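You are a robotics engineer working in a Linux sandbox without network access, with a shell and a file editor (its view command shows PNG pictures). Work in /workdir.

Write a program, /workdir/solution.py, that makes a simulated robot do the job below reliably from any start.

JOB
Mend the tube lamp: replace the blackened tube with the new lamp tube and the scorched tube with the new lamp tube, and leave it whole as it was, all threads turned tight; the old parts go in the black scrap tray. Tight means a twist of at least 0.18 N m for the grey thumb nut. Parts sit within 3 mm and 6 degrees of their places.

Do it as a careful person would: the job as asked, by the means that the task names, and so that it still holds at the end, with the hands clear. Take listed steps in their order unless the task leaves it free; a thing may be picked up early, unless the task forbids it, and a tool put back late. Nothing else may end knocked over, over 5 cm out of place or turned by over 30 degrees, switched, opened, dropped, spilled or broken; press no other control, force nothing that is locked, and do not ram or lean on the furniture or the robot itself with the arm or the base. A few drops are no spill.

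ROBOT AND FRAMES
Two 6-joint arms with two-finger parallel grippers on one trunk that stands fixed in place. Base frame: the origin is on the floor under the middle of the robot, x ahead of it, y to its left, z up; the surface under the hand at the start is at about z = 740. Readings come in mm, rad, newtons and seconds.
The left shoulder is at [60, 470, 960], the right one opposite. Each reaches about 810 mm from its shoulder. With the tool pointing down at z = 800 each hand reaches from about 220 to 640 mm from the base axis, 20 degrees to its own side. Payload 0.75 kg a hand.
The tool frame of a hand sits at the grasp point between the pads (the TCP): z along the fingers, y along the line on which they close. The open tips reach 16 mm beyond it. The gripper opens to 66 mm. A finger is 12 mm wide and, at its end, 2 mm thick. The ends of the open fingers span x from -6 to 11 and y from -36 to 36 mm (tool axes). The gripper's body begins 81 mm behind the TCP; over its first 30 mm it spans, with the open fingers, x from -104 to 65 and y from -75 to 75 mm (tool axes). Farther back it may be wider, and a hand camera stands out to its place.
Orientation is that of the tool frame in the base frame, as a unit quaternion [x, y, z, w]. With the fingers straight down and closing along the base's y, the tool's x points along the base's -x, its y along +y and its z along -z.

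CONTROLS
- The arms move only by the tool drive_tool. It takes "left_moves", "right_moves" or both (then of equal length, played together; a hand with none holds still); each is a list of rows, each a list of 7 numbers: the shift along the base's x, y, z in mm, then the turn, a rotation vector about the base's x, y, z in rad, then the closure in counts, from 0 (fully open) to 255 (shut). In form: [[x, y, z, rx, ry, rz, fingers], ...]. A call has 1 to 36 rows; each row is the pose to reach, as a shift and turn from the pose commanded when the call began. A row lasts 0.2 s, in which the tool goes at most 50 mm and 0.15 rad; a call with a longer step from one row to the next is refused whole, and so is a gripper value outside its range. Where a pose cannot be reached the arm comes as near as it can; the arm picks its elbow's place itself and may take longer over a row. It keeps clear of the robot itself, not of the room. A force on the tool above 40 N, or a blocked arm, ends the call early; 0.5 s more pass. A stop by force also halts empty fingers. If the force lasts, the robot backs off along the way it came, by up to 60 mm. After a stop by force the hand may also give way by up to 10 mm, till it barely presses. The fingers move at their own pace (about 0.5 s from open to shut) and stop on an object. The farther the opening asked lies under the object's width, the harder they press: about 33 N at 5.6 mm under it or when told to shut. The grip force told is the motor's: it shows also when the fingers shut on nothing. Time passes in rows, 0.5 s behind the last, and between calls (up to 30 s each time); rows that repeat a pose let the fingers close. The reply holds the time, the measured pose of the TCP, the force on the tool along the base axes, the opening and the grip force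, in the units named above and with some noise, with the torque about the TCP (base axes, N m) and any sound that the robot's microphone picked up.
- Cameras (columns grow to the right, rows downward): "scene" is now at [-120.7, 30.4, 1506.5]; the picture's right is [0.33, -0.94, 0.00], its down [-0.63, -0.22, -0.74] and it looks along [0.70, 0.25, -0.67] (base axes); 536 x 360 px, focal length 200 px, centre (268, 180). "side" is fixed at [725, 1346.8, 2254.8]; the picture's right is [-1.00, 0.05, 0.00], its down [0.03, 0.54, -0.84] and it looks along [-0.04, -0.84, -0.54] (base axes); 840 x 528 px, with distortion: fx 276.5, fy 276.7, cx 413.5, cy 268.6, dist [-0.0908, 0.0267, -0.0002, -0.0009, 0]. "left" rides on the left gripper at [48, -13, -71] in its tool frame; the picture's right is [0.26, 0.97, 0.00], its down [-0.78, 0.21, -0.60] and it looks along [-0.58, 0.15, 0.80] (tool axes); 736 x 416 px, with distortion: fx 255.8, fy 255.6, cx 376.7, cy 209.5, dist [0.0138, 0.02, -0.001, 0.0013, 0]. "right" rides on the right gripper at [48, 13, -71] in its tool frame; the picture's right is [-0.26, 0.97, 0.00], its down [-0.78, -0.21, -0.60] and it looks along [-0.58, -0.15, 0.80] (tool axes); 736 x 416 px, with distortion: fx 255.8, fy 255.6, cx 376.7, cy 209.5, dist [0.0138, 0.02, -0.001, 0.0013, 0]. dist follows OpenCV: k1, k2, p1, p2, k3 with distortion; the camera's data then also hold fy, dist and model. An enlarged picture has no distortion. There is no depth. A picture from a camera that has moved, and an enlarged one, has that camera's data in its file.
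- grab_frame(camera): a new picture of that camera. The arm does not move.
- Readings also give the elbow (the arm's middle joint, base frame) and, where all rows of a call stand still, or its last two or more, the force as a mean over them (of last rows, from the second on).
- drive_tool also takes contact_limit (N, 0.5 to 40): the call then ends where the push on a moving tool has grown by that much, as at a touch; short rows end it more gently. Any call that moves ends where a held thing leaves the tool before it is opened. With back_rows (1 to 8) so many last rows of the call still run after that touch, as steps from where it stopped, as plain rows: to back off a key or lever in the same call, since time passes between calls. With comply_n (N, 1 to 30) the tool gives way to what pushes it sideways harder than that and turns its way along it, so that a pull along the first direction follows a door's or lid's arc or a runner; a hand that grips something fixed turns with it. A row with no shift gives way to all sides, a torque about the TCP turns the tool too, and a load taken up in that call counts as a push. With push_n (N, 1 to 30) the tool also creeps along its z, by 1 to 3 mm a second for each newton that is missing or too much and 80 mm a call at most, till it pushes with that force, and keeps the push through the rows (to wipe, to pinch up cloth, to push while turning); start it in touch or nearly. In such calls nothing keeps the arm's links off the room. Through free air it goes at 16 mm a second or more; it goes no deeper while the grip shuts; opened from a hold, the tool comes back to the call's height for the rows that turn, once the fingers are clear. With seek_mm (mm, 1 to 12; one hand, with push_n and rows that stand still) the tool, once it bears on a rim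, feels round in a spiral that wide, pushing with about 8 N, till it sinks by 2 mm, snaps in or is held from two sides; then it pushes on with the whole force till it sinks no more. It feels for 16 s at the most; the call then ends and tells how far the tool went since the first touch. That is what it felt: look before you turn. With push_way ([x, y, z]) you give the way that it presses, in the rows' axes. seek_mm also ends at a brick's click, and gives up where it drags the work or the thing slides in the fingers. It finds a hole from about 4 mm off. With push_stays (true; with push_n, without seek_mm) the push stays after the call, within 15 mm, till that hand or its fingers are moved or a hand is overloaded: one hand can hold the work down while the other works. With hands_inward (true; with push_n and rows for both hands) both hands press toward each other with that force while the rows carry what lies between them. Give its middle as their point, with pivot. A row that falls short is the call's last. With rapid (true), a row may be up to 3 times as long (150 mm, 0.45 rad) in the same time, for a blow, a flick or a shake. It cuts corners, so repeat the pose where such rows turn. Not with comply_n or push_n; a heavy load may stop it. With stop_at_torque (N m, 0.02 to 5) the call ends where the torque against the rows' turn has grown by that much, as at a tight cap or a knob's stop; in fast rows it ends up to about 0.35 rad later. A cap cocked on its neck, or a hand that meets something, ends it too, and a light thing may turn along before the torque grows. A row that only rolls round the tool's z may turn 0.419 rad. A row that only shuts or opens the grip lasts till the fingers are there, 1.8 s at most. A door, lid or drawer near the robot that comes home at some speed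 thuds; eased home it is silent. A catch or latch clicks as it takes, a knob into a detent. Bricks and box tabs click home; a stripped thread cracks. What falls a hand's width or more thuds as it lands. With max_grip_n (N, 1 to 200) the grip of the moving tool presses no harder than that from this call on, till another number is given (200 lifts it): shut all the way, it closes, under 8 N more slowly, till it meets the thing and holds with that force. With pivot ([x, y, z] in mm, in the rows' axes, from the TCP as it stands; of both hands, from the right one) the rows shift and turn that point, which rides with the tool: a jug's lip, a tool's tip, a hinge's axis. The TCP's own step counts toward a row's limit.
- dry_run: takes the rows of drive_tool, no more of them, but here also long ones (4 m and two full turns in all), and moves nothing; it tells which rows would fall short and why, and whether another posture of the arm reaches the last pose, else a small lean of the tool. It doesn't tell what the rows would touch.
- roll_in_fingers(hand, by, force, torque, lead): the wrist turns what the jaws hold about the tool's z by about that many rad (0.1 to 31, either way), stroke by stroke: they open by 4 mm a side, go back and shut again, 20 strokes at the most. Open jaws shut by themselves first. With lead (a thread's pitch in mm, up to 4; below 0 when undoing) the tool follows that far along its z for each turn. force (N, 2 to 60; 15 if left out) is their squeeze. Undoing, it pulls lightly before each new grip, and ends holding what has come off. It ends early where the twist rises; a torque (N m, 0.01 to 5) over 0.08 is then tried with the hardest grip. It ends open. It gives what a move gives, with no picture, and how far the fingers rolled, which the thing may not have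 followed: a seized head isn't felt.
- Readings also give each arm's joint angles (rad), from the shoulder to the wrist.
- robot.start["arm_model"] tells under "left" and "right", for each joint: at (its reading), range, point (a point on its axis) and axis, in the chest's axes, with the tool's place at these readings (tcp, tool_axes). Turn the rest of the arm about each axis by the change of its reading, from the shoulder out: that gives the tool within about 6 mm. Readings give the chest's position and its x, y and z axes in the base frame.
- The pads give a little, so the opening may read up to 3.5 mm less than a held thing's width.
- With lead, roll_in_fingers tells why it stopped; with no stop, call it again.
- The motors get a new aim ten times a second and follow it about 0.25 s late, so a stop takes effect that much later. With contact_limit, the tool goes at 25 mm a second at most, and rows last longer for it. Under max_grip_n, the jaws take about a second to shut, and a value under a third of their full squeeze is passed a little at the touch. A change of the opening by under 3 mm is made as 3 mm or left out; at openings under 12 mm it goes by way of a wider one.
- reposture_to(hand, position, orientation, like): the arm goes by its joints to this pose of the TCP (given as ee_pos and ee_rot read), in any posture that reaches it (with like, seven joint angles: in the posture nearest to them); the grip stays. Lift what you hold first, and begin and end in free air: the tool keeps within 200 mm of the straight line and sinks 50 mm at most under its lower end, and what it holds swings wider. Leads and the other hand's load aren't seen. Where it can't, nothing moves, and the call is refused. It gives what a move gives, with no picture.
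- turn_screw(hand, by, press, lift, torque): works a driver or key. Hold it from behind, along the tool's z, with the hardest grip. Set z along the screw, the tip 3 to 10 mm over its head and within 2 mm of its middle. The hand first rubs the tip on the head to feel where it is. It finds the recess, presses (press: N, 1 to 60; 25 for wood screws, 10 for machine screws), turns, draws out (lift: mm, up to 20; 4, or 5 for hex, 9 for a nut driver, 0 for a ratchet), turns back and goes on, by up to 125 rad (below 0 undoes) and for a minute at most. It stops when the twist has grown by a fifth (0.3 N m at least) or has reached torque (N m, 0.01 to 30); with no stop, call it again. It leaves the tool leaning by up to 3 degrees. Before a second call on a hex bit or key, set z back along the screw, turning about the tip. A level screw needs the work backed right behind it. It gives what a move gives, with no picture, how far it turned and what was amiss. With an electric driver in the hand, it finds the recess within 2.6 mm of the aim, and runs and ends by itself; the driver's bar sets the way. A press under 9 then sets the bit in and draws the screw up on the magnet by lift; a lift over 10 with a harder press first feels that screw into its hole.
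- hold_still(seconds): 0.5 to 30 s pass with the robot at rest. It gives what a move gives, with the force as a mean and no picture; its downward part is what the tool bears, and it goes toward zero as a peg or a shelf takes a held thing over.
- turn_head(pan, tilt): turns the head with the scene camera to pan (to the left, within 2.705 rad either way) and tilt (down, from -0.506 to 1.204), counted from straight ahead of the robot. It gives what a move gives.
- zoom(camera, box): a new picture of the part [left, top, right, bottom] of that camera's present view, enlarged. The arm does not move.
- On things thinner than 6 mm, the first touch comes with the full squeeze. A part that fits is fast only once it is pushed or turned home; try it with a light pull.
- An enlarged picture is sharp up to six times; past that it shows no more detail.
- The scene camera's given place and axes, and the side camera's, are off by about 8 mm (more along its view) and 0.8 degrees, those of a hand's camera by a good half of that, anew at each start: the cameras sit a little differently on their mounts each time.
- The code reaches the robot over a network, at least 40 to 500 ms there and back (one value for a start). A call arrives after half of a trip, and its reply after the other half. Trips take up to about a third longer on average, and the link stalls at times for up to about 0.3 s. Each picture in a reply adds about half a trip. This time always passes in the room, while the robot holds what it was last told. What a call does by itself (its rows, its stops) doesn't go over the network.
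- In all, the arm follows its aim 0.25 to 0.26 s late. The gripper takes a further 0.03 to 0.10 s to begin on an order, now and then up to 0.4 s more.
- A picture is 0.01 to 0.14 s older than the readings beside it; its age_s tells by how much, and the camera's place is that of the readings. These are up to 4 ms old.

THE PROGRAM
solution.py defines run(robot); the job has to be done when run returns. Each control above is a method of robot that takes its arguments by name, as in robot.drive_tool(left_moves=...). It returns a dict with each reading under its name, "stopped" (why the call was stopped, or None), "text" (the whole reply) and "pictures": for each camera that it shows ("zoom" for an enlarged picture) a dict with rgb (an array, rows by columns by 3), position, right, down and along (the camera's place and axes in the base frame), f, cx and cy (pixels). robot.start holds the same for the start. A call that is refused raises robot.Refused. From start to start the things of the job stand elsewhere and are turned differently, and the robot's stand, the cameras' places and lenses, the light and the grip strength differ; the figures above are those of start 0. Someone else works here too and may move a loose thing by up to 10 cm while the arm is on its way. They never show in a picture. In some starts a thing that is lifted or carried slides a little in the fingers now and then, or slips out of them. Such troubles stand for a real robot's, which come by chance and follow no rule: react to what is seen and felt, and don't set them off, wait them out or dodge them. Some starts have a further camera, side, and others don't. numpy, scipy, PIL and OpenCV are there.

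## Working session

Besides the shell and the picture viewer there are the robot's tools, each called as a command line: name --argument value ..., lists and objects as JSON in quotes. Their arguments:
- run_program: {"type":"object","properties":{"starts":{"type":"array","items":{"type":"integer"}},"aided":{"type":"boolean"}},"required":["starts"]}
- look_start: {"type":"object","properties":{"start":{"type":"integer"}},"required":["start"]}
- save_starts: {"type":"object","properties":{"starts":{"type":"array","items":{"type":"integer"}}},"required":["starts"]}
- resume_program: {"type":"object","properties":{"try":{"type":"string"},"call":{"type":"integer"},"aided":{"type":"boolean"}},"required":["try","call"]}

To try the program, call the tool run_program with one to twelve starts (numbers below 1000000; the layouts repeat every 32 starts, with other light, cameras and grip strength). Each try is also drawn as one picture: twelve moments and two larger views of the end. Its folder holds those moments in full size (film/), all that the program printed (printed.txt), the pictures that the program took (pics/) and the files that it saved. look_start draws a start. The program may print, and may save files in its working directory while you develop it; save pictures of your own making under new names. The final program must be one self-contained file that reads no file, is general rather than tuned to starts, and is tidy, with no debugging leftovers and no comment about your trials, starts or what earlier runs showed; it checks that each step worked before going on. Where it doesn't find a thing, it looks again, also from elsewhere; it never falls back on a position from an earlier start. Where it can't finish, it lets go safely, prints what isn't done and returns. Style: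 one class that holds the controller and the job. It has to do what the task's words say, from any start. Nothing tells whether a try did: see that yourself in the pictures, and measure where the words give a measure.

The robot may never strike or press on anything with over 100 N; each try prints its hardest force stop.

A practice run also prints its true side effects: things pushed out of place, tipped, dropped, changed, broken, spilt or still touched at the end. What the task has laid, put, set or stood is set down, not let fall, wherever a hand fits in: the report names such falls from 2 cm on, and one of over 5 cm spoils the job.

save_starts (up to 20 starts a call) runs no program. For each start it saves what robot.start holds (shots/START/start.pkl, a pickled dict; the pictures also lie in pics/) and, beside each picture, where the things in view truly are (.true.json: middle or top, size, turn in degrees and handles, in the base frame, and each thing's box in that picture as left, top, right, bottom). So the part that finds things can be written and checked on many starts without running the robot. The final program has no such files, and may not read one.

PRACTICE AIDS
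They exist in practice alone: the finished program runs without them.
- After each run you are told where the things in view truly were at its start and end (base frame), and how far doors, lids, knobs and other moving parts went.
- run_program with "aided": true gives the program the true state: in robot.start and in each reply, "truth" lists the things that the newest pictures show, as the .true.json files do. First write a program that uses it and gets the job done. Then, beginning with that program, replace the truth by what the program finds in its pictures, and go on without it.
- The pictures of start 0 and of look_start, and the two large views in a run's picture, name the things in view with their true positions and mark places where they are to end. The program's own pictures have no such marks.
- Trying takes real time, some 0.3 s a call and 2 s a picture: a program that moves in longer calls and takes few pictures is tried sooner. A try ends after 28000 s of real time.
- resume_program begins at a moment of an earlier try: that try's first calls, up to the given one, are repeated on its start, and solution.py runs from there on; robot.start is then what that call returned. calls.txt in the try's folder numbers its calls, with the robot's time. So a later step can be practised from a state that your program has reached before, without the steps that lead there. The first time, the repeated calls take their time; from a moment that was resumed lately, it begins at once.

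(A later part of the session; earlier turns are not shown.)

```bash
cd /workdir && sed -n 1,330p src/g_job.py
```

```text
    # ---- the lamp as a whole

    def drag_lamp(self, goal):
        """Slide the closed lamp over the table by its handle, which takes most of its weight."""
        lamp = self.lamp
        arm, grip = self.choose_grip(self.hood, resting(lamp), goal)
        self.close_in(arm, lamp, grip, 40)
        self.hood.pose = lamp.pose
        self.grasp(arm, self.hood)
        target = shift(z=lamp.pose[2, 3] - goal[2, 3]) @ goal @ inverse(arm.held)
        try:
            self.move(arm, shift(z=4) @ self.tool(arm), speed=15, free=False, force=7 * Z)
            self.show(arm, "unloaded", lamp.pose @ inverse(arm.held))  #D
            extra = np.zeros(6)
            for _ in range(3):
                aim = shift(*extra[:2], 4) @ about(target[:3, 3], rotation(extra[5] * Z)) @ target
                self.move(arm, aim, speed=35, spin=0.15, free=False, force=7 * Z)
                rest = difference(target, self.tool(arm))
                self.show(arm, f"dragged {np.degrees(rest[5]):.1f}", target)  #D
                if norm(rest[:2]) < 5 and abs(rest[5]) < 0.04:
                    break
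                extra += np.clip(0.7 * rest, -np.array([10, 10, 0, 0, 0, 0.03]), [10, 10, 0, 0, 0, 0.03])
            self.move(arm, shift(z=target[2, 3] - 1 - self.tool(arm)[2, 3]) @ self.tool(arm), speed=15, free=False)
        finally:
            lamp.pose = self.tool(arm) @ arm.held
        self.let_go(arm, 26)
        self.move(arm, shift(z=60) @ self.tool(arm), speed=60)
        if not self.refine(arm, lamp, 40, (10, 10, 2.5, 0.5, 0.5, 6)):
            self.find(arm, lamp)
        self.park(arm)

    def make_plate(self, name, shape, box, grip_level, **handling):
        return make_thing(name, shape, box, self.lamp.pose, squeeze=200, mounted=True, slip=(5, 0.7, 3, 1.5, 3, 1), tilts=TILTS,
                          grips=[pinch(grip_level * Z, heading, lean) for heading in (0, 180) for lean in LEANS],
                          shuns=(self.stock, self.scrap), **handling)

    def arrange_bench(self):
        """Bring the lamp to where the arms can work on it, if it isn't there, and choose places for its plates."""
        self.hood = self.make_plate("hood", hood_model(), HOOD_BOX, 119, width=17.5, floors=(0, -88.5), way=HOOD_WAY,
                                    bare=open_lamp(reflector=True), covered=closed_lamp())
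        self.reflector = self.make_plate("reflector", reflector_model(), REFLECTOR_BOX, 88.5, width=7.2, floors=(0, 30, -37.5, -57),
                                         way=REFLECTOR_WAY, bare=open_lamp(range(4)), covered=self.hood.bare)
        self.home = self.lamp.pose
        for stay in (50, 150, 250, 1e4):
            plan = self.plan_bench(stay)
            print("plan", None if plan.lamp is None else difference(plan.lamp, resting(self.lamp)), plan.hood[:2, 3], plan.gap, plan.spare)  #D
            if plan.lamp is None:
                break
            self.attempt(self.drag_lamp, plan.lamp)
        self.hood.place = plan.hood
        self.reflector.place = self.reflector_place()

    def put_lamp_home(self):
        for _ in range(3):
            off = difference(self.home @ shift(y=33), resting(self.lamp) @ shift(y=33))
            if norm(off[:2]) < 20 and abs(off[5]) < 0.14:
                break
            self.attempt(self.drag_lamp, self.home)

    def hold_lamp(self, socket, brace):
        """Press the lamp onto the table with the right hand, and brace it by so many N toward its rear."""
        arm, lamp = self.right, self.lamp
        self.hover(arm, lamp, inverse(lamp.pose) @ self.aimed(arm, apply(lamp.pose, [70, 50, 95]), 230), 44)
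        grip = self.holder_grip(socket, brace)
        if grip is None:
            return self.park(arm)
        self.travel(arm, shift(z=45) @ lamp.pose @ grip)
        self.refine(arm, lamp, 12, (3, 3, 2, 0.4, 0.4, 1))
        self.grip(arm, 0, 200)
        self.move(arm, shift(z=8) @ lamp.pose @ grip, speed=50)
        self.settle(arm, shift(z=8) @ lamp.pose @ grip, 1.2)
        self.move(arm, shift(z=-3) @ lamp.pose @ grip, speed=20, free=False)
        self.press(arm, -23 * Z)
        self.press(arm, -23 * Z + brace * lamp.pose[:3, 1])
        self.show(arm, "holding", lamp.pose @ shift(*grip[:3, 3]))  #D
        if norm(difference(self.tool(arm), lamp.pose @ grip)[:3]) > 14:
            raise InterruptedError("the right hand slid off the lamp")

    def release_lamp(self):
        """Take the left hand out of the way, and then the right one off the lamp."""
        self.park(self.left)
        self.relax(self.right)
        self.move(self.right, shift(z=30) @ self.tool(self.right), speed=60)

    # ---- nuts

    def stud(self, arm, side):
        return facing(arm, self.lamp.pose @ shift(side * STUD_X, 0, FLANGE))

    def plan_strokes(self, nut):
        """The headings between which the wrist can turn on a nut's stud."""
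        arm, headings = nut.arm, np.arange(-178, 179, 2.0)
        rolls = solve(arm, np.array([self.stud(arm, nut.side) @ turn(Z, h) @ NUT_GRIP for h in headings]))[:, 5] - arm.offsets[5]
        free = headings[abs(rolls) < JOINT_HIGH[5] - 0.04]
        return Record(arm=arm, side=nut.side, first=free[0], last=free[-1], span=(free[-1] - free[0]) / 360, grip=NUT_GRIP)

    def on_stud(self, plan, heading, height):
        return self.stud(plan.arm, plan.side) @ shift(z=height) @ turn(Z, heading) @ plan.grip

    def stroke(self, plan, start, end, height, rise=0.0):
        """Joint angles that carry the fingers round the stud."""
        count = int(abs(end - start) / 22) + 3
        shares = np.cumsum(np.minimum(np.minimum(np.arange(1, count + 1), np.arange(count, 0, -1)), 2.5))
        return [solve(plan.arm, self.on_stud(plan, start + s * (end - start), height + s * rise)) - plan.arm.offsets
                for s in shares / shares[-1]]

    def nut_comes_off(self, plan, heading, height):
        """Pull on the nut; if it holds, the lamp's side comes up with it."""
        arm = plan.arm
        self.move(arm, self.on_stud(plan, heading, height + 8), speed=30, free=False)
        view = self.look(arm)
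        fit = locate(view, self.lamp.shape, resting(self.lamp), (4, 4, 5, 1.5, 2, 1.5), 15)
        gap = (view.tool @ inverse(plan.grip))[2, 3] - apply(fit.pose, [plan.side * STUD_X, 0, FLANGE])[2] - height
        short = self.on_stud(plan, heading, height + 8)[2, 3] - view.tool[2, 3]
        self.show(arm, f"pulled: gap {gap:.1f} short {short:.1f} share {fit.share:.2f} {fit.support:.0f} {fit.spread[2]:.1f}", self.stud(arm, plan.side))  #D
        return (gap if fit.share > 0.7 and fit.spread[2] < 2.5 else 5) - 2 * max(short, 0) > 2

    def undo_nut(self, nut):
        """Turn a nut off its stud; it ends in the fingers."""
        plan = self.plan_strokes(nut)
        arm, lamp = plan.arm, self.lamp
        self.close_in(arm, lamp, inverse(lamp.pose) @ self.on_stud(plan, 0, nut.height + 1), 44)
        self.play(arm, self.stroke(plan, 0, plan.first, nut.height + 1), rapid=True)
        while nut.height < 11:
            self.refine(arm, lamp, 12, (2, 2, 1, 0.3, 0.3, 1))
            self.settle(arm, self.on_stud(plan, plan.first, nut.height), 1.2)
            self.play(arm, 0.0, self.stroke(plan, plan.first, plan.last, nut.height, plan.span), rapid=True, max_grip_n=25)
            self.show(arm, f"undone {nut.height + plan.span:.2f}", self.stud(arm, nut.side))  #D
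            if abs(self.width(arm) - nut.width) > 3.5:
                nut.pose, nut.mounted = self.stud(arm, nut.side), nut.height < 4 or self.width(arm) > 8
                raise InterruptedError("the fingers missed the nut")
            nut.height += plan.span
            if nut.height > 4 and self.nut_comes_off(plan, plan.last, nut.height):
                arm.thing, arm.held, nut.mounted = nut, inverse(NUT_GRIP), False
                self.move(arm, self.on_stud(plan, plan.last, 30), speed=40)
                return self.play(arm, self.stroke(plan, plan.last, 0, 30), rapid=True)
            self.play(arm, self.on_stud(plan, plan.last, nut.height), 44.0,
                      self.stroke(plan, plan.last, plan.first, nut.height), rapid=True)
        raise RuntimeError("a nut doesn't come off")

    def take_nut(self, nut):
        arm = nut.arm
        if not arm.thing:
            nut.pose = facing(arm, nut.pose)
            self.pick(arm, nut, NUT_GRIP)
        arm.held = shift(*arm.held[:3, 3]) @ turn(Y, 180)

    def remove_nut(self, nut):
        if nut.mounted:
            self.undo_nut(nut)
        self.take_nut(nut)
        self.put_down(nut.arm, self.nut_place(nut.arm))
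        self.set_loose(nut, True)
        self.park(nut.arm)

    def find_stud(self, plan, nudges):
        """Set the nut down here and there on the stud's end; give its height once it has sunk over it, else None."""
        arm, top = plan.arm, 12.0
        for nudge in nudges:
            self.settle(arm, shift(*nudge) @ self.on_stud(plan, plan.last, top + 3), 0.5)
            self.show(arm, "over stud", self.on_stud(plan, plan.last, 0))  #D
            self.move(arm, shift(*nudge) @ self.on_stud(plan, plan.last, 4.5), speed=12, free=False)
            self.show(arm, "on stud", self.on_stud(plan, plan.last, 0))  #D
            height = difference(self.tool(arm), self.on_stud(plan, plan.last, 0))[2]
            if height < top - 2.6:
                return height
            top = max(top, height)
        return None

    def start_nut(self, nut):
        """Set a nut on its stud and turn it until it holds."""
        plan = self.plan_strokes(nut)
        arm, lamp = plan.arm, self.lamp
        self.take_nut(nut)
        self.hover(arm, lamp, inverse(lamp.pose) @ self.on_stud(plan, 0, 45))
        for radius, count in ((1.3, 6), (2.4, 10), (1.3, 6)):
            self.move(arm, self.on_stud(plan, 0, 18), speed=50)
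            self.fix_held(arm)
            self.refine(arm, lamp, 12, (3, 3, 2, 0.4, 0.4, 1))
            plan.grip = shift(*-(NUT_GRIP @ arm.held)[:3, 3]) @ NUT_GRIP
            self.play(arm, self.stroke(plan, 0, plan.last, 17), rapid=True)
            self.refine(arm, lamp, 12, (2, 2, 1, 0.3, 0.3, 1))
            heading, height = plan.last, self.find_stud(plan, [ZERO, *ring(0, radius, count)["points"]])
            if height is not None:
                self.play(arm, self.stroke(plan, plan.last, plan.first, min(height, 7) - 3.2, -plan.span), rapid=True)
                self.show(arm, "started", self.on_stud(plan, plan.first, 0))  #D
                heading = plan.first
                if not self.nut_comes_off(plan, heading, 5.5):
                    self.move(arm, self.on_stud(plan, heading, 5.5), speed=30, free=False)
                    nut.mounted, nut.height = True, 5.5
                    self.set_loose(nut, False)
                    return self.leave_nut(arm)
            self.move(arm, self.on_stud(plan, heading, 18), speed=30)
        raise InterruptedError("the nut doesn't take the thread")

    def leave_nut(self, arm):
        self.let_go(arm, 20)
        self.move(arm, shift(z=45) @ self.tool(arm), speed=60, free=False)

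    def run_nut_down(self, nut):
        """Turn a nut down its stud with a light grip, which slips before the thread can suffer."""
        plan = self.plan_strokes(nut)
        arm, lamp, heading = plan.arm, self.lamp, 0
        self.close_in(arm, lamp, inverse(lamp.pose) @ self.on_stud(plan, 0, nut.height + 1), 44)
        for _ in range(int(nut.height / plan.span) + 2):
            self.play(arm, 44.0, self.stroke(plan, heading, plan.last, nut.height + 1), rapid=True)
            self.refine(arm, lamp, 12, (2, 2, 1, 0.3, 0.3, 1))
            self.settle(arm, self.on_stud(plan, plan.last, nut.height), 1.2)
            if abs(self.grip(arm, 0, 12) - nut.width) > 3.5:
                raise InterruptedError("the fingers missed the nut")
            top, nut.height, heading = nut.height, max(nut.height - plan.span, 0), plan.first
            try:
                self.play(arm, self.stroke(plan, plan.last, plan.first, top, nut.height - top), rapid=True)
            except InterruptedError:
                break
            self.show(arm, f"done up {top - plan.span:.2f} twist {self.twist(arm):.2f}", self.stud(arm, nut.side))  #D
            if self.twist(arm) > 0.11:
                break
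        self.leave_nut(arm)

    def tighten_nut(self, nut):
        """Turn a nut on in small steps with the full grip; tell whether it has got tight.

        The wrist's friction blurs the twist, so only what holds over three steps in a row counts."""
        plan = self.plan_strokes(nut)
        arm, lamp = plan.arm, self.lamp
        self.close_in(arm, lamp, inverse(lamp.pose) @ self.on_stud(plan, 15, 0.5), 44)
        self.move(arm, self.on_stud(plan, 10, 0.5))
        idle, twists, reached = max(self.twist(arm), 0), [0, 0], 0
        if abs(self.grip(arm, 0, 200) - nut.width) > 3.5:
            raise InterruptedError("the fingers missed the nut")
        for heading in range(8, -50, -2):
            self.move(arm, self.on_stud(plan, heading, 0.5), free=False)
            twists.append(self.twist(arm) - idle)
            reached = max(reached, min(twists[-3:]))
            self.show(arm, f"tighten {heading:.1f} twist {twists[-1]:.2f} idle {idle:.2f}", self.stud(arm, nut.side))  #D
            if reached >= FIRM:
                break
        self.leave_nut(arm)
        return reached >= TIGHT

    def refit_nut(self, nut):
        if not nut.mounted:
            self.start_nut(nut)
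        for _ in range(4):
            self.run_nut_down(nut)
            if self.tighten_nut(nut):
                return self.park(nut.arm)
        raise InterruptedError("the nut doesn't get tight")

    # ---- hood and reflector

    def remove_plate(self, plate):
        arm = self.holder_of(plate)
        place = resting(self.hood) @ shift(z=52) if plate.place is None else plate.place
        if not arm:
            arm, grip = self.choose_grip(plate, self.lamp.pose if plate.mounted else plate.pose, place)
            if plate.mounted:
                self.close_in(arm, self.lamp, grip, plate.width + 22)
                plate.pose = self.lamp.pose
                self.grasp(arm, plate)
                plate.mounted, self.lamp.shape = False, plate.bare
                self.move(arm, shift(z=24) @ self.tool(arm), shift(z=60) @ self.tool(arm), speed=25, free=False)
                self.fix_held(arm)
            else:
                self.pick(arm, plate, grip)
        self.put_down(arm, place)
        self.set_loose(plate, True)
        self.park(arm)

    def plate_offset(self, arm, plate):
        """How far a plate is seen from its seat, with what is left of the doubt about that."""
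        view, lamp = self.look(arm), shift(z=arm.rise) @ resting(self.lamp)
        part = self.askew(view, plate, locate(view, plate.shape, lamp, (4, 4, 3, 1, 1.5, 1.5), 12), lamp)
        block(view, apply(part.pose, corners(*np.array(plate.box) + [[-1, -1, 25], [1, 1, -14]])))
        frame = locate(view, open_lamp(), lamp, (2, 2, 1, 0.3, 0.3, 1), 12)
        off = about(-90 * Z, inverse(frame.pose) @ part.pose)
        print("   sits", off[:3, 3], np.degrees(rotvec(off)), frame.spread[:3], part.spread[:3], f"{frame.share:.2f} {frame.support:.0f} {part.share:.2f}")  #D
        self.debug("sits", view, open_lamp(), frame, part.pose)  #D
        return np.r_[off[:3, 3], np.degrees(rotvec(off))], frame.spread + part.spread

    def plate_sits(self, arm, plate):
        """Take the hand up from a plate, and see on the way whether it lies level and all the way down."""
        looks = []
        for rise in (24, 22, 22):
            self.move(arm, shift(z=rise) @ self.tool(arm), speed=60)
            looks.append(self.plate_offset(arm, plate))
        off, doubt = np.median(looks, 0)
        self.tubes("sits", "lamp reflector")  #D
        return (abs(off) < 2 + 2 * doubt).all() and off[2] < 0.6 + 1.5 * doubt[2]

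    def seat_plate(self, arm, plate, nudge):
        """Lead a plate along its way into the seat; tell whether it went all the way down."""
        self.fix_held(arm)
        seat = levelled(self.lamp.pose, FLANGE * Z) @ shift(*nudge)
        goals = [seat @ pose @ inverse(arm.held) for pose, _, _ in plate.way]
        self.move(arm, goals[0], speed=25, free=False)
        self.settle(arm, goals[0], 0.7)
        self.show(arm, f"lead {about(-90 * Z, inverse(seat) @ self.tool(arm) @ arm.held)[:3, 3]}", seat)  #D
        for goal, (_, push, slack) in list(zip(goals, plate.way))[1:]:
            self.move(arm, goal, speed=12, spin=0.1, free=False, force=seat[:3, :3] @ push)
            o = about(-90 * Z, inverse(seat) @ self.tool(arm) @ arm.held); self.show(arm, f"way {o[:3, 3]} {np.degrees(rotvec(o))} short {self.tool(arm)[2, 3] - goal[2, 3]:.1f}", seat)  #D
            if self.tool(arm)[2, 3] > goal[2, 3] + slack:
                self.move(arm, shift(z=5) @ goals[0], speed=25, free=False)
                return False
        return True

    def refit_plate(self, plate):
        """Put a plate back. It hides the lamp from the hand, so the lamp is looked at beforehand."""
        lamp = self.lamp
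        if self.holder_of(plate) or norm((plate.pose - lamp.pose)[:2, 3]) < 130:
            self.remove_plate(plate)
        arm, grip = self.choose_grip(plate, plate.pose, lamp.pose)
        self.hover(arm, lamp, shift(z=45) @ grip, plate.width + 22)
        rise = arm.rise
        self.pick(arm, plate, grip)
        self.travel(arm, lamp.pose @ shift(z=55) @ inverse(arm.held))
        if not any(self.seat_plate(arm, plate, nudge) for nudge in 1.4 * NUDGES):
            raise InterruptedError(f"the {plate.name} doesn't go down")
        self.let_go(arm)
        plate.level, arm.rise = TABLE, rise
        self.set_loose(plate, False)
        if not self.plate_sits(arm, plate):
            raise InterruptedError(f"the {plate.name} doesn't sit in its place")
        plate.mounted, lamp.shape = True, plate.covered
        self.park(arm)

    # ---- tubes
```

```bash
cd /workdir && sed -n 330,640p src/g_job.py
```

```text
    def make_tube(self, name, pose):
        return make_thing(name, tube_model(), TUBE_BOX, pose, width=BASE_WIDTH, squeeze=200, slip=(0.7, 4, 4, 4, 1, 1),
                          floors=(14, 80), swing=180, tilts=[-10 * X, 10 * X], droop=shift())

    def spent_sockets(self):
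        """The sockets of the blackened and of the scorched tube, told by the colour of the glass near the base."""
        arm, lamp, colours = self.left, self.lamp, {}
        for x in (-40, 40, 0):
            self.hover(arm, lamp, pinch([x, 30, 170], 90, 15), OPEN)
            view = self.look(arm)
            for k, socket in enumerate(SOCKETS):
                points = [[s * 7.2, y, 4] for s in SIDES for y in range(-53, -29, 3)]
                colours.setdefault(k, []).extend(sample(view, apply(lamp.pose @ socket, points)))
            if min(map(len, colours.values())) > 10:
                shades = np.array([np.percentile(colours[k], 35, axis=0) for k in range(4)])
                order = np.argsort(shades.mean(1))
                print("shades", shades.ravel())  #D
                if shades[order[1]].mean() < 0.8 * shades[order[2]].mean():
                    self.park(arm)
                    return sorted(order[:2], key=lambda k: tint(shades[k]).sum())
        raise RuntimeError("the spent tubes can't be told from the sound ones")

    def sight_tube(self):
        """Look afresh at the tube in the left hand, whose plug may be hidden, and at the lamp."""
        arm = self.left
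        arm.thing.shape = tube_model(with_plug=False)
        self.fix_held(arm)
        arm.thing.shape = tube_model()
        self.refine(arm, self.lamp, 15, (4, 4, 2, 0.5, 0.5, 1.5))

    def tube_offset(self, socket, point=ZERO):
        """Where a point of the tube in the left hand is now seen from its seat."""
        self.sight_tube()
        return apply(inverse(self.lamp.pose @ SOCKETS[socket]) @ self.tool(self.left) @ self.left.held, point) - point

    def at_socket(self, socket, *offset):
        return self.lamp.pose @ SOCKETS[socket] @ shift(*offset) @ inverse(self.left.held)

    def draw_out(self, tube):
        """Take the tube in the left hand from its socket out of the lamp."""
        arm, socket = self.left, tube.socket
        self.move(arm, self.at_socket(socket, 0, -18, 0), speed=15, free=False)
        self.settle(arm, self.at_socket(socket, 0, -18, 0), 1.5)
        tube.socket = None
        self.move(arm, self.at_socket(socket, 0, -18, 30), self.at_socket(socket, 0, -18, 70), speed=40)

    def pull_tube(self, tube, socket):
        arm, lamp = self.left, self.lamp
        self.hold_lamp(socket, 4)
        self.close_in(arm, lamp, SOCKETS[socket] @ BASE_GRIP, 44)
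        self.filled.discard(socket)
        lamp.shape = open_lamp(self.filled)
        tube.pose = lamp.pose @ SOCKETS[socket] @ tube.droop
        self.grasp(arm, tube)
        self.move(arm, shift(*-18 * lamp.pose[:3, 1]) @ self.tool(arm), speed=10 + 20 * self.tries, free=False, force=-4 * Z)
        offset = self.tube_offset(socket)
        self.show(arm, f"pulled {offset}", lamp.pose)  #D
        self.tubes("pulled")  #D
        if offset[1] > -4:
            raise InterruptedError(f"the {tube.name} is still in its socket")
        tube.mounted, tube.socket, tube.level = False, socket, TABLE + 21
        self.draw_out(tube)
        self.release_lamp()

    def hand_over(self, tube):
        """The right hand takes the tube by its glass, from the side away from the left hand."""
        giver, taker = self.left, self.right
        self.travel(taker, HANDOVER @ GLASS_GRIP @ shift(z=-150))
        self.grip(taker, 56)
        self.travel(giver, HANDOVER @ inverse(giver.held))
        self.fix_held(giver)
        tube.pose = self.tool(giver) @ giver.held
        for back, reach in ((90, 70), (35, 25)):
            self.move(taker, tube.pose @ GLASS_GRIP @ shift(z=-back), speed=60)
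            view = self.look(taker)
            fit = locate(view, tube.shape, tube.pose, np.array((10, 10, 10, 3, 3, 3)) * back / 90, reach)
            self.debug("offered", view, tube.shape, fit, tube.pose)  #D
            if fit.share < 0.5:
                raise InterruptedError(f"the right hand doesn't see the {tube.name}")
            tube.pose = fit.pose
        self.move(taker, tube.pose @ GLASS_GRIP, speed=30)
        self.settle(taker, tube.pose @ GLASS_GRIP, 1.2)
        self.show(taker, "at glass", tube.pose @ GLASS_GRIP)  #D
        if abs(self.grip(taker, 0, 15) - GLASS_WIDTH) > 3.5:
            self.grip(taker, 56)
            self.move(taker, self.tool(taker) @ shift(z=-100), speed=60)
            raise InterruptedError(f"the right hand missed the {tube.name}")
        taker.thing, giver.thing, tube.width = tube, None, self.width(taker)
        taker.held = between_pads(inverse(self.tool(taker)) @ tube.pose)
        self.grip(giver, 50)
        self.move(giver, self.tool(giver) @ shift(z=-70), speed=60)
        self.park(giver)

    def retrieve_tube(self, tube):
        """Pick up an old tube that has come to lie somewhere, with the hand that reaches it better."""
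        tube.width = BASE_WIDTH
        self.find(min(self.arms, key=lambda arm: norm(tube.pose[:3, 3] - arm.shoulder)), tube)
        options = [(self.right, pinch([0, -12, -7], heading, lean)) for lean in (0, 25) for heading in (90, -90)]
        arm, grip = max(options + [(self.left, BASE_GRIP)],
                        key=lambda option: min(self.lifted_margin(option[0], resting(tube) @ option[1]), 0.1))
        self.park(self.arms[arm is self.left])
        self.pick(arm, tube, grip)

    def discard_tube(self, tube, socket, lane):
        if tube.mounted:
            self.pull_tube(tube, socket)
        if not self.holder_of(tube):
            self.retrieve_tube(tube)
        if self.left.thing:
            self.hand_over(tube)
        arm, tray = self.right, self.scrap
        self.fix_held(arm)
        self.find(arm, tray)
        lies = [tray.pose @ shift(24 * lane, 0, 14) @ turn(Z, yaw) @ shift(y=63) @ turn(Y, 180 * (arm.held[2, 2] > 0))
                for yaw in (0, 180)]
        self.put_down(arm, max(lies, key=lambda lie: self.margin(arm, lie @ inverse(arm.held))), 9)
        self.set_loose(tube, True)
        self.find(arm, tray)
        ends = apply(inverse(tray.pose) @ tube.pose, [[0, -140, 0], [0, 13, 0]])
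        print("   in the tray", ends.ravel())  #D
        if (abs(ends) > [46, 100, 27]).any():
            raise InterruptedError(f"the {tube.name} doesn't lie in the scrap tray")
        self.park(arm)

    def push_tube_home(self, socket):
        """Push the tube, more briskly each time, till it is heard to snap in."""
        arm = self.left
        for beyond in (0, 4, 7, 10, 12, 14, 16, 18, 20):
            ahead = self.lamp.pose[:3, 1]
            if beyond:
                self.move(arm, self.at_socket(socket, 0, -8, 0), speed=10, free=False)
            force = min(10 + beyond / 5, 5500 / (waist_lever(arm, self.lamp.pose @ SOCKETS[socket]) + 1))
            self.shove(arm, self.at_socket(socket, 0, -1, 0), (beyond + 1) * ahead, force * ahead - 2 * Z)
            self.sight_tube()
            self.show(arm, f"push {beyond} {(inverse(self.lamp.pose @ SOCKETS[socket]) @ self.tool(arm) @ arm.held)[:3, 3]}", self.lamp.pose)  #D
            if "snap" in self.replies:
                return
        raise InterruptedError("the new tube doesn't latch")

    def tube_droops(self, socket):
        """A tube that hasn't latched creeps out of its socket and droops."""
        view = self.look(self.left)
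        seat = locate(view, self.lamp.shape, self.lamp.pose, (4, 4, 2, 0.5, 0.5, 1.5), 15).pose @ SOCKETS[socket]
        fit = max((locate(view, tube_model(with_plug=False), seat @ pose, (1, 2, 0.7, 1.5, 0.5, 1), 8) for pose in (shift(), DROOP)),
                  key=lambda fit: fit.score)
        offset = inverse(seat) @ fit.pose
        print("   seated?", offset[:3, 3], np.degrees(rotvec(offset)), round(fit.score))  #D
        return fit.score > 10 and offset[1, 3] < -2.5 and rotvec(offset)[0] > 0.035

    def enter_socket(self, tube, socket):
        """Lead the plug into its socket, which leaves it little play in height; the aim learns from each miss."""
        arm, aim, plug = self.left, ZERO, 13 * Y
        self.hover(arm, self.lamp, SOCKETS[socket] @ shift(0, -18, 70) @ inverse(arm.held))
        self.move(arm, self.at_socket(socket, 0, -18, 32), speed=50)
        self.sight_tube()
        self.settle(arm, self.at_socket(socket, 0, -18, 30), 1.2)
        tube.socket = socket
        self.move(arm, self.at_socket(socket, 0, -18, 1), speed=25)
        self.sight_tube()
        for x, z, _ in np.tile(NUDGES * [1.5, 0.8, 0], (2, 1)):
            target = np.array([x, 0, z + 0.3])
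            self.move(arm, self.at_socket(socket, *target + aim - 21 * Y), speed=20, free=False)
            for y, gain in ((-14, 0.8), (-6, 0.4)):
                self.move(arm, self.at_socket(socket, *target + aim + y * Y), speed=10, free=False)
                offset = self.tube_offset(socket, plug)
                self.show(arm, f"entering {offset} aim {aim}", self.lamp.pose)  #D
                aim = np.clip(aim - gain * (offset - target) * [1, 0, 1], -4, 4)
            if offset[1] > -9:
                self.move(arm, self.at_socket(socket, 0, -1, 0), speed=10, free=False, force=5 * self.lamp.pose[:3, 1])
                if self.tube_offset(socket)[1] > -5:
                    return
        raise InterruptedError("the new tube doesn't enter its socket")

    def fit_tube(self, tube, socket):
        arm, lamp = self.left, self.lamp
        if not tube.mounted:
            if not arm.thing:
                self.pick(arm, tube, BASE_GRIP)
                self.move(arm, within_reach(arm, shift(z=100) @ self.tool(arm)))
            self.hold_lamp(socket, -4)
            self.replies = ""
            self.enter_socket(tube, socket)
            self.push_tube_home(socket)
            tube.mounted, tube.socket, tube.droop = True, None, DROOP
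            self.set_loose(tube, False)
            self.let_go(arm, 13)
            self.move(arm, shift(z=25) @ self.tool(arm), speed=50)
            self.tubes("let go")  #D
        else:
            self.hover(arm, lamp, shift(z=25) @ SOCKETS[socket] @ BASE_GRIP, 44)
        droops = self.tube_droops(socket)
        self.move(arm, shift(z=35) @ self.tool(arm), speed=50)
        self.release_lamp()
        if droops:
            self.pull_tube(tube, socket)
            raise InterruptedError("the new tube didn't stay in")
        self.filled.add(socket)
        lamp.shape = open_lamp(self.filled)

    # ---- the job

    def holder_of(self, thing):
        return next((arm for arm in self.arms if arm.thing is thing), None)

    def set_loose(self, thing, loose):
        """Note whether a thing lies about on the table."""
        self.loose = [other for other in self.loose if other is not thing] + [thing] * loose

    def withdraw(self, arm):
        """Take a hand off the work; it keeps what it carries."""
        if arm.thing and arm.thing.socket is not None:
            self.draw_out(arm.thing)
        elif not arm.thing or arm.thing.mounted:
            self.let_go(arm, 13 if self.reading[arm.name + "_finger_force"] > 3 and self.width(arm) > 4 else 0)
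        self.move(arm, within_reach(arm, shift(z=max(900 - self.tool(arm)[2, 3], 5)) @ self.tool(arm)), speed=50, free=False)
        if not arm.thing or not hasattr(arm.thing, "grips"):
            self.park(arm)

    def stand_back(self):
        """Withdraw both hands; the right one goes first if the left can't."""
        try:
            self.withdraw(self.left)
        except InterruptedError:
            self.withdraw(self.right)
            self.withdraw(self.left)
        else:
            self.withdraw(self.right)

    def attempt(self, step, *arguments):
        """Do a step; after a mishap, stand back and try again."""
        for count in range(6):
            self.tries = count
            try:
                if count:
                    self.stand_back()
                return step(*arguments)
            except InterruptedError as mishap:
                print("Trying again:", mishap)
        raise RuntimeError("a step failed six times")

    def open_up(self):
        self.nuts = [make_thing("nut", nut_model(), NUT_BOX, self.lamp.pose, width=NUT_WIDTH, squeeze=25, slip=(2, 1, 2, 1, 1, 0.1),
                                floors=(0, FLANGE + 3), swing=0, side=side, height=0.0, mounted=True) for side in SIDES]
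        for nut in self.nuts:
            nut.arm = self.arms[int((np.minimum(self.nut_margins(self.lamp.pose, nut.side), 0.2) + [0.01, 0]).argmax())]
            self.attempt(self.remove_nut, nut)
        self.checkpoint("nuts")  #D
        for plate in (self.hood, self.reflector):
            self.attempt(self.remove_plate, plate)

    def change_tubes(self):
        spares = [self.make_tube("new tube", self.stock.pose @ slot) for slot in SLOTS]
        self.loose += spares
        self.filled = set(range(4))
        sockets = self.attempt(self.spent_sockets)
        for name, socket, spare, lane in zip(("blackened tube", "scorched tube"), sockets, spares, SIDES):
            old = self.make_tube(name, self.lamp.pose @ SOCKETS[socket])
            old.mounted = True
            self.attempt(self.discard_tube, old, socket, lane)
            self.attempt(self.fit_tube, spare, socket)
            self.checkpoint(name[:5])  #D
        for arm in self.arms:
            self.park(arm)

    def close_up(self):
        for plate in (self.reflector, self.hood):
            self.attempt(self.refit_plate, plate)
            self.checkpoint(plate.name)  #D
        for nut in self.nuts:
            self.attempt(self.refit_nut, nut)

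    def give_up(self):
        """Lay down what the hands carry and take them clear."""
        for step in (self.stand_back, *[partial(self.lay_aside, arm) for arm in self.arms]):
            try:
                step()
            except (RuntimeError, InterruptedError) as trouble:
                print("While letting go:", trouble)

    def lay_aside(self, arm):
        if arm.thing:
            self.put_down(arm, self.bare_place(arm))
        self.park(arm)

    def mend(self):
        steps = [(self.survey, "find the lamp"), (self.map_table, "find the trays"), (self.arrange_bench, "make room"),
                 (self.open_up, "open the lamp"), (self.change_tubes, "change the tubes"),
                 (self.close_up, "close the lamp"), (self.put_lamp_home, "put the lamp back in its place")]
        for k, (step, _) in enumerate(steps):
            try:
                step()
                self.checkpoint(step.__name__)  #D
            except (RuntimeError, InterruptedError) as trouble:
                traceback.print_exc(file=sys.stdout)  #D
                print(f"Stopped because {trouble}. Not done: {'; '.join(words for _, words in steps[k:])}.")
                return self.give_up()
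        print("The lamp is mended.")
```

```bash
cd /workdir && cat src/f_plan.py && cat src/a_geo.py
```

```text
    # ---- planning

    def room(self, *things):
        """The distance of each of the map's cells from the trays, the loose things and the given ones."""
        covered = [footprint(thing.pose, thing.box) for thing in (self.stock, self.scrap, *self.loose, *things)]
        return depths(~np.any(covered, 0))

    def holder_margin(self, lamps):
        """The right arm's margin for pressing on the middle of the lamp's rear housing."""
        place = facing(self.right, lamps @ shift(0, 125, FLANGE))
        return np.max([self.lifted_margin(self.right, place @ pinch([0, 0, 0], 0, lean), 30) for lean in (35, 50)], 0)

    def holder_grip(self, socket, brace):
        """How the right hand best presses on the lamp, in line with a socket and clear of the left hand there."""
        arm, lamp, grips, worth = self.right, resting(self.lamp), [], []
        places = [shift(x, y, FLANGE) for x in range(-75, 116, 38) for y in (114 - brace, 128 - brace)] + [shift(124, y, 88) for y in (-45, 45)]
        tilts = list(product(range(-40, 41, 20), range(20, 61, 10), (0, 90, -90, 150, -150)))
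        for swing, lean, roll in tilts:
            tilt = hand([0, 0, 0], swing, lean) @ turn(Z, roll)
            tips = apply(tilt, TIPS)
            grips += list(facing(arm, lamp @ places) @ shift(*-tips[tips[:, 2].argmin()]) @ tilt)
            worth += [-abs(place[0, 3] - SOCKETS[socket][0, 3]) / 4 - abs(place[1, 3] - 100) / 20
                      - abs(swing) / 8 - ((lean - 30) / 8) ** 2 - abs(roll) / 50 for place in places]
        grips, worth = np.array(grips), worth + np.random.default_rng(self.tries).normal(0, 2 * self.tries, len(worth))
        body = hand_points(grips)[:, HAND_POINTS[:, 2] < -50]
        clear = body[..., 2].min(1) > TABLE + 45
        for obstacle, height in ((depths(~footprint(lamp, LAMP_BOX)), 124), (self.room(), 80), (self.from_clutter, 250)):
            clear &= ((map_values(obstacle, body) > 12) | (body[..., 2] > TABLE + height)).all(1)
        margins = self.lifted_margin(arm, grips, 30)
        usable = np.flatnonzero(clear & (margins > 0))
        busy = [lamp @ SOCKETS[socket] @ shift(0, y, z) @ BASE_GRIP for y, z in ((2, 0), (-18, 0), (-18, 35), (0, 35), (-30, 70), (-30, 120))]
        if len(usable):
            gaps = hand_gaps(grips[usable], busy)
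            best = (worth[usable] + 2 * np.minimum(gaps, 30) + 400 * np.minimum(margins[usable], 0.08)).argmax()
            g = inverse(lamp) @ grips[usable[best]]; print("holder", socket, apply(g, [5, 0, 16])[:2].round(), tilts[usable[best] // len(places)], gaps[best].round(), margins[usable[best]].round(2))  #D
            if gaps[best] > 18:
                return inverse(lamp) @ grips[usable[best]]
        return None

    def nut_margins(self, lamps, side):
        return np.array([self.lifted_margin(arm, facing(arm, lamps @ shift(side * STUD_X, 0, FLANGE)) @ NUT_GRIP, 30)
                         for arm in self.arms])

    def working_margin(self, lamps):
        """How well the arms reach all that they have to do on the lamp, for a stack of its poses."""
        margins = [self.lifted_margin(self.left, lamps @ socket @ shift(y=y) @ BASE_GRIP, 40)
                   for socket in SOCKETS[::3] for y in (4, -18)]
        margins += [self.nut_margins(lamps, side).max(0) for side in SIDES]
        return np.min([*margins, self.holder_margin(lamps)], 0)

    def choose_grip(self, thing, *poses):
        """The arm and the grip that suit a thing best in all of these poses."""
        def worth(option):
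            arm, grip = option
            return min(*self.lifted_margin(arm, np.array(poses) @ grip), 0.2) - 0.3 * (1 + grip[2, 2]) - 0.01 * arm.sign
        arm, grip = max(((arm, grip) for arm in self.arms for grip in thing.grips), key=worth)
        if self.margin(arm, np.array(poses) @ grip).min() < 0:
            raise RuntimeError(f"the {thing.name} is out of reach")
        return arm, grip

    def plate_margins(self, plate, poses):
        """The margins for holding the hood or the reflector, by arm and grip."""
        return np.array([self.lifted_margin(arm, poses @ grip, 70) for arm in self.arms for grip in plate.grips])

    def plate_places(self, plate, room, overhang):
        """The poses in which a plate can lie on the table, and how clear of other things each is."""
        points = MAP_POINTS[::2, ::2][(np.minimum(room, self.from_clutter)[::2, ::2] > 80) & (self.from_edge[::2, ::2] > 50)]
        places = arrange(points[points[:, 0] < 720] - plate.box[0][2] * Z, np.arange(-180, 180, 10))
        clear = np.min([least(self.from_clutter, places, plate.box) - 10, least(room, places, plate.box),
                        least(self.from_edge, places, plate.box) + overhang], 0)
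        return places[clear > 5], clear[clear > 5]

    def way_is_clear(self, plate, start, end):
        """Whether a plate can be carried from one pose to the other without coming near the clutter."""
        arm, grip = self.choose_grip(plate, start, end)
        path = self.route(arm, solve(arm, start @ grip) - arm.offsets, end @ grip, 200, 1)
        poses = np.array([forward(arm, q + arm.offsets) for q in path]) @ inverse(grip)
        return least(self.from_clutter, poses, plate.box).min() > 15

    def lamp_can_slide(self, goal, room):
        """Whether the lamp gets to a pose without coming nearer to anything than it is now, or than is safe."""
        here = resting(self.lamp)
        step = difference(goal, here)
        poses = np.array([shift(*share * step[:3]) @ here @ rotation(share * step[3:]) for share in np.linspace(0, 1, 9)])
        gaps = least(np.minimum(room, self.from_clutter), poses, LAMP_BOX)
        return gaps.min() >= min(gaps[0] - 2, 12)

    def plan_bench(self, stay):
        """Where the lamp is best worked on (None: where it is), and where its hood can wait meanwhile.

        stay is what it is worth, in mm of dragging, to leave the lamp where it stands."""
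        here, room = resting(self.lamp), self.room()
        steps = np.array([[x, y, 0] for x in range(-150, 151, 10) for y in range(-300, 201, 10)])
        lamps = np.concatenate([[here], arrange(here[:3, 3] + steps, yaw_of(here) + np.arange(-70, 21, 10))])
        cost = np.linalg.norm(lamps[:, :2, 3] - here[:2, 3], axis=1) + 3 * np.degrees(np.arccos(np.clip(lamps[:, :2, 0] @ here[:2, 0], -1, 1)))
        cost += 1.2 * np.maximum(waist_lever(self.left, lamps) - 250, 0)
        spare = np.min([least(self.from_clutter, lamps, LAMP_BOX) - 10, least(self.from_edge, lamps, LAMP_BOX),
                        least(room, lamps, LAMP_BOX) - 35, 100 * self.working_margin(lamps) - 2], 0)
        spare[0] = min(least(room, lamps[:1], LAMP_BOX)[0] - 35, 100 * self.working_margin(here) - 2)
        cost[1:] += 12 * np.maximum(12 - spare[1:], 0)
        cost[0] += (150 - 40 * spare[0]) * (spare[0] < 0) - stay

        hoods, clear = self.plate_places(self.hood, room, 40)
        reaches = self.plate_margins(self.hood, hoods) > 0.08

        plans = []
        for k in np.argsort(cost)[:250]:
            if plans and cost[k] > min(plan.cost for plan in plans):
                break
            usable = np.flatnonzero(reaches[self.plate_margins(self.hood, lamps[k]) > (0.12 if k else 0.03)].any(0))
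            if not len(usable) or not self.lamp_can_slide(lamps[k], room):
                continue
            gap = np.minimum(clear[usable], least(depths(~footprint(lamps[k], LAMP_BOX)), hoods[usable], HOOD_BOX) - 6 * (k > 0))
            extra = 8 * np.maximum(28 - gap, 0) + np.linalg.norm(hoods[usable, :2, 3] - lamps[k][:2, 3], axis=1) / 20
            for j in shortlist(extra):
                if gap[j] > 5 and self.way_is_clear(self.hood, lamps[k], hoods[usable[j]]):
                    plans.append(Record(lamp=lamps[k] if k else None, hood=hoods[usable[j]], cost=cost[k] + extra[j]))
                    plans[-1].gap, plans[-1].spare = gap[j], spare[k]  #D
                    break
        if not plans:
            raise RuntimeError("there is no room for the hood")
        return min(plans, key=lambda plan: plan.cost)

    def reflector_place(self):
        """Where the reflector can wait: on the table if there is room, else on the hood."""
        plate, lamp = self.reflector, resting(self.lamp)
        places, clear = self.plate_places(plate, self.room(self.lamp, Record(pose=self.hood.place, box=HOOD_BOX)), 0)
        reached = (self.plate_margins(plate, places) > 0.08)[self.plate_margins(plate, lamp) > 0.03].any(0)
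        places, clear = places[reached], clear[reached]
        for k in shortlist(8 * np.maximum(30 - clear, 0) + np.linalg.norm(places[:, :2, 3] - lamp[:2, 3], axis=1) / 20):
            if clear[k] > 10 and self.way_is_clear(plate, lamp, places[k]):
                print("reflector place", places[k][:2, 3], clear[k].round())  #D
                return places[k]
        return None

    def nut_place(self, arm):
        """A bare spot near the arm's hand where a nut is out of the way."""
        plates = [Record(pose=plate.place, box=plate.box) for plate in (self.hood, self.reflector) if plate.place is not None]
        clear = np.min([self.room(*plates) - 45, self.from_edge - 35, self.from_clutter - 110,
                        depths(~footprint(self.lamp.pose, LAMP_BOX)) - 110], 0)[::2, ::2]
        places = facing(arm, arrange(MAP_POINTS[::2, ::2].reshape(-1, 3), [0]))
        worth = np.minimum(np.minimum(clear.ravel(), 50 * (self.lifted_margin(arm, places @ NUT_GRIP, 80) - 0.1)), 15)
        print("nut place", worth.max().round())  #D
        return places[(worth - np.linalg.norm(places[:, :3, 3] - self.tool(arm)[:3, 3], axis=1) / 100).argmax()]

    def bare_place(self, arm):
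        """A spot of the table where the hand can leave whatever it carries."""
        thing = arm.thing
        room = np.min([self.room(self.lamp), self.from_edge, self.from_clutter - 40], 0)
        places = arrange(MAP_POINTS[::4, ::4].reshape(-1, 3) - thing.box[0][2] * Z, range(0, 360, 20))
        places = places @ turn(Y, 180 * (arm.held[2, 2] > 0))
        reach = 150 * self.lifted_margin(arm, places @ inverse(arm.held))
        return places[np.minimum(least(room, places, thing.box), reach).argmax()]
"""Mend the tube lamp. Lengths are in mm, angles in rad unless a name says degrees."""
from functools import partial
from itertools import product
from types import SimpleNamespace as Record

import cv2
import numpy as np
from scipy.optimize import least_squares
from scipy.spatial import KDTree
from scipy.spatial.transform import Rotation

X, Y, Z = np.eye(3)
ZERO = np.zeros(3)
TABLE = 740.0
PAD, TIPS = np.array([1.7, 0, 9]), np.array([[-1.3, 0, 16], [8.3, 0, 16]])


# ---------------------------------------------------------------- geometry

def shift(x=0.0, y=0.0, z=0.0):
    pose = np.eye(4)
    pose[:3, 3] = x, y, z
    return pose


def rotation(vector):
    pose = np.eye(4)
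    pose[:3, :3] = cv2.Rodrigues(np.array(vector, float))[0]
    return pose


def turn(axis, degrees):
    return rotation(axis * np.radians(degrees))


def about(point, pose):
    """The motion `pose`, made about a point."""
    return shift(*point) @ pose @ shift(*-np.asarray(point, float))


def inverse(pose):
    result = np.eye(4)
    result[:3, :3] = pose[:3, :3].T
    result[:3, 3] = -pose[:3, :3].T @ pose[:3, 3]
    return result


def apply(pose, points):
    return np.asarray(points, float) @ pose[:3, :3].T + pose[:3, 3]


def rotvec(pose):
    return Rotation.from_matrix(pose[:3, :3]).as_rotvec()


def difference(goal, pose):
    """Shift and turn, in the common frame, that lead from pose to goal."""
    return np.r_[goal[:3, 3] - pose[:3, 3], rotvec(goal @ inverse(pose))]


def norm(vector):
    return float(np.linalg.norm(vector))


def unit(vectors):
    return vectors / (np.linalg.norm(vectors, axis=-1, keepdims=True) + 1e-12)


def yaw_of(pose):
    return np.degrees(np.arctan2(pose[1, 0], pose[0, 0]))


def tipped(x, y, z, front=0.0, left=0.0):
    """A plate's pose from its seat, with its front and its left side lowered by so many degrees."""
    return shift(x, y, z) @ about(84 * Z, turn(X, front) @ turn(Y, -left))


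def on_table(x, y, yaw):
    return shift(x, y, TABLE) @ turn(Z, yaw)


def levelled(pose, point):
    """The pose, turned level about a point of its own frame."""
    return shift(*apply(pose, point)) @ turn(Z, yaw_of(pose)) @ shift(*-point)


def hand(point, heading, lean=0.0):
    """Tool pose, fingers down; the camera looks, and the fingers lean, toward the heading."""
    return shift(*point) @ turn(Z, heading) @ turn(Y, 180 - lean)


def pinch(point, heading, lean=0.0):
    """Tool pose with the pads' middle over a point and the lowest fingertip at its height."""
    pose = hand([0, 0, 0], heading, lean)
    pad, low = apply(pose, PAD), apply(pose, TIPS)[:, 2].min()
    return shift(*(np.asarray(point) - [pad[0], pad[1], low])) @ pose


def between_pads(held):
    """A thing's pose in the tool frame once the fingers have centred and squared it."""
    k = abs(held[1, :3]).argmax()
    held = about(PAD, rotation(np.cross(held[:3, k], Y * np.sign(held[1, k])))) @ held
    return shift(y=-held[1, 3]) @ held


def lattice(low, high, pitch):
    """Points that fill a box."""
    ticks = (np.linspace(a, b, int((b - a) / pitch) + 2) for a, b in zip(low, high))
    return np.stack(np.meshgrid(*ticks), -1).reshape(-1, len(low))


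def shortlist(costs):
    """Some indices by rising cost, close together among the cheapest and ever farther apart."""
    return np.argsort(costs)[np.unique(np.geomspace(1, len(costs), 30).astype(int)) - 1] if len(costs) else []


def ease(count):
    return (1 - np.cos(np.pi * np.arange(1, count + 1) / count)) / 2


# ---------------------------------------------------------------- the arms

UPPER, OFFSET, FOREARM, WRIST, REACH = 300.0, 59.7, 300.0, 199.7, 603.0
JOINTS = [0, 1, 3, 4, 5, 6]
STIFFNESS = np.array([62.0, 300, 300, 60, 160, 9])
JOINT_LOW = np.array([-2.6, -1.4, 0.40, -1.9, 0.25, -2.97])
JOINT_HIGH = np.array([2.6, 1.17, 2.90, 1.9, 2.13, 2.97])
HAND_BOXES = (((-29, -45, -70), (27, 45, -35)), ((-30, -78, -97), (30, 78, -70)), ((30, -36, -100), (65, 36, -62)),
              ((-104, -35, -140), (-30, 35, -85)), ((-36, -42, -240), (36, 42, -97)))
HAND_POINTS = np.concatenate([lattice(*box, 22) for box in HAND_BOXES])


def chain(arm, q):
    """The frames of the six joints and of the tool."""
    frames = [shift(*arm.shoulder) @ rotation(arm.sign * q[0] * Z)]
    for step, axis, angle in ((shift(), Y, q[1]), (shift(OFFSET, 0, UPPER), Y, q[2]),
                              (shift(z=FOREARM), arm.sign * Z, q[3]), (shift(), Y, q[4]),
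                              (shift(), arm.sign * Z, q[5]), (shift(z=WRIST), Z, 0.0)):
        frames.append(frames[-1] @ step @ rotation(axis * angle))
    return frames


def forward(arm, q):
    return chain(arm, q)[-1]


def jacobian(arm, q):
    frames = chain(arm, q)
    roll = arm.sign * Z
    axes = [f[:3, :3] @ a for f, a in zip(frames, (roll, Y, Y, roll, Y, roll))]
    return np.array([np.r_[np.cross(a, frames[-1][:3, 3] - f[:3, 3]), a]
                     for f, a in zip(frames, axes)]).T


def solve(arm, pose):
    """Joint angles for a tool pose, or for a stack of poses; one too far away gives a straight elbow."""
    wrist = pose[..., :3, 3] - WRIST * pose[..., :3, 2] - arm.shoulder
    azimuth = np.arctan2(wrist[..., 1], wrist[..., 0])
    upper, kink = np.hypot(OFFSET, UPPER), np.arctan2(OFFSET, UPPER)
    elbow = np.arccos(np.clip(((wrist ** 2).sum(-1) - upper ** 2 - FOREARM ** 2) / (2 * upper * FOREARM), -1, 1))
    lift = (np.arctan2(np.hypot(wrist[..., 0], wrist[..., 1]), wrist[..., 2])
            - np.arctan2(FOREARM * np.sin(elbow), upper + FOREARM * np.cos(elbow)))
    forearm = Rotation.from_euler("ZY", np.stack([azimuth, lift + elbow], -1)).as_matrix()
    m = np.moveaxis(forearm.swapaxes(-1, -2) @ pose[..., :3, :3], (-2, -1), (0, 1))
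    return np.stack([arm.sign * azimuth, lift - kink, elbow + kink, arm.sign * np.arctan2(m[1, 2], m[0, 2]),
                     np.arccos(np.clip(m[2, 2], -1, 1)), arm.sign * np.arctan2(m[2, 1], -m[2, 0])], -1)


def gravity(q):
    """Levers of the arm's own weight at each joint, in m."""
    fore = np.sin(q[1] + q[2])
    grip = fore * np.cos(q[4]) + np.cos(q[1] + q[2]) * np.sin(q[4]) * np.cos(q[3])
    elbow = 0.3 * fore + 0.07 * grip
    return np.array([0, 0.3 * np.sin(q[1]) + 0.06 * np.cos(q[1]) + elbow * 0.7, elbow,
                     0.3 * fore * np.sin(q[4]) * np.sin(q[3]), 0.3 * grip, 0])


def hand_points(poses):
    poses = np.array(poses)
    return HAND_POINTS @ poses[:, :3, :3].swapaxes(1, 2) + poses[:, None, :3, 3]


def hand_gaps(poses, others):
    """How far a hand at each of a stack of poses stays from one at any of the other poses, up to 60 mm."""
    distances, _ = KDTree(hand_points(others).reshape(-1, 3)).query(hand_points(poses), distance_upper_bound=60)
    return np.minimum(distances.min(1), 60)


def facing(arm, poses):
    """The poses' places, turned about the vertical so that their x points away from the arm's shoulder."""
    outward = unit((poses[..., :3, 3] - arm.shoulder) * [1, 1, 0])
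    result = poses.copy()
    result[..., :3, :3] = np.stack([outward, np.cross(Z, outward), 0 * outward + Z], -1)
    return result


def waist_lever(arm, poses):
    """The lever that a push along a pose's y has about the arm's first joint, which is the softest."""
    return abs(np.cross(poses[..., :3, 3] - arm.shoulder, poses[..., :3, 1])[..., 2])


def within_reach(arm, pose):
    """The pose, drawn in level toward the shoulder as far as the arm's length demands."""
    wrist = apply(pose, -WRIST * Z) - arm.shoulder
    excess = norm(wrist[:2]) - np.sqrt(max((REACH - 4) ** 2 - wrist[2] ** 2, 0))
    return shift(*-max(excess, 0) * unit(wrist[:2])) @ pose


# ---------------------------------------------------------------- the map of the table

MAP_LOW, MAP_HIGH, MAP_CELL = np.array([150.0, -750.0]), np.array([900.0, 950.0]), 5.0
MAP_POINTS = np.dstack([*np.meshgrid(*(np.arange(a, b, MAP_CELL) for a, b in zip(MAP_LOW, MAP_HIGH))),
                        np.full(((MAP_HIGH - MAP_LOW) / MAP_CELL).astype(int)[::-1], TABLE)])


def corners(low, high):
    return np.array([[x, y, z] for x in (low[0], high[0]) for y in (low[1], high[1]) for z in (low[2], high[2])], float)


def footprint(pose, box, grow=0.0):
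    cells = (apply(pose, corners(*np.array(box) + [[-grow], [grow]]))[:, :2] - MAP_LOW) / MAP_CELL
    covered = np.zeros(MAP_POINTS.shape[:2], np.uint8)
    return cv2.fillConvexPoly(covered, cv2.convexHull(cells.round().astype(np.int32)), 1) > 0


def depths(region):
    """How far each cell lies inside a region of the map; below zero outside it."""
    inside = np.pad(region, 1).astype(np.uint8)
    distance = cv2.distanceTransform(inside, cv2.DIST_L2, 5) - cv2.distanceTransform(1 - inside, cv2.DIST_L2, 5)
    return distance[1:-1, 1:-1] * MAP_CELL


def map_values(field, points):
    cells = np.clip(((points[..., :2] - MAP_LOW) / MAP_CELL).round().astype(int), 0, np.array(field.shape[::-1]) - 1)
    return field[cells[..., 1], cells[..., 0]]


def least(field, poses, box):
    """The least value of a map under a box, for each of a stack of poses."""
    points = lattice(box[0][:2], box[1][:2], 30) @ poses[:, :2, :2].swapaxes(1, 2) + poses[:, None, :2, 3]
    return map_values(field, points).min(1)


def arrange(points, yaws):
    """A stack of level poses: each of the points with each of the yaws."""
    poses = np.repeat([turn(Z, yaw) for yaw in yaws], len(points), 0)
    poses[:, :3, 3] = np.tile(points, (len(yaws), 1))
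    return poses
```

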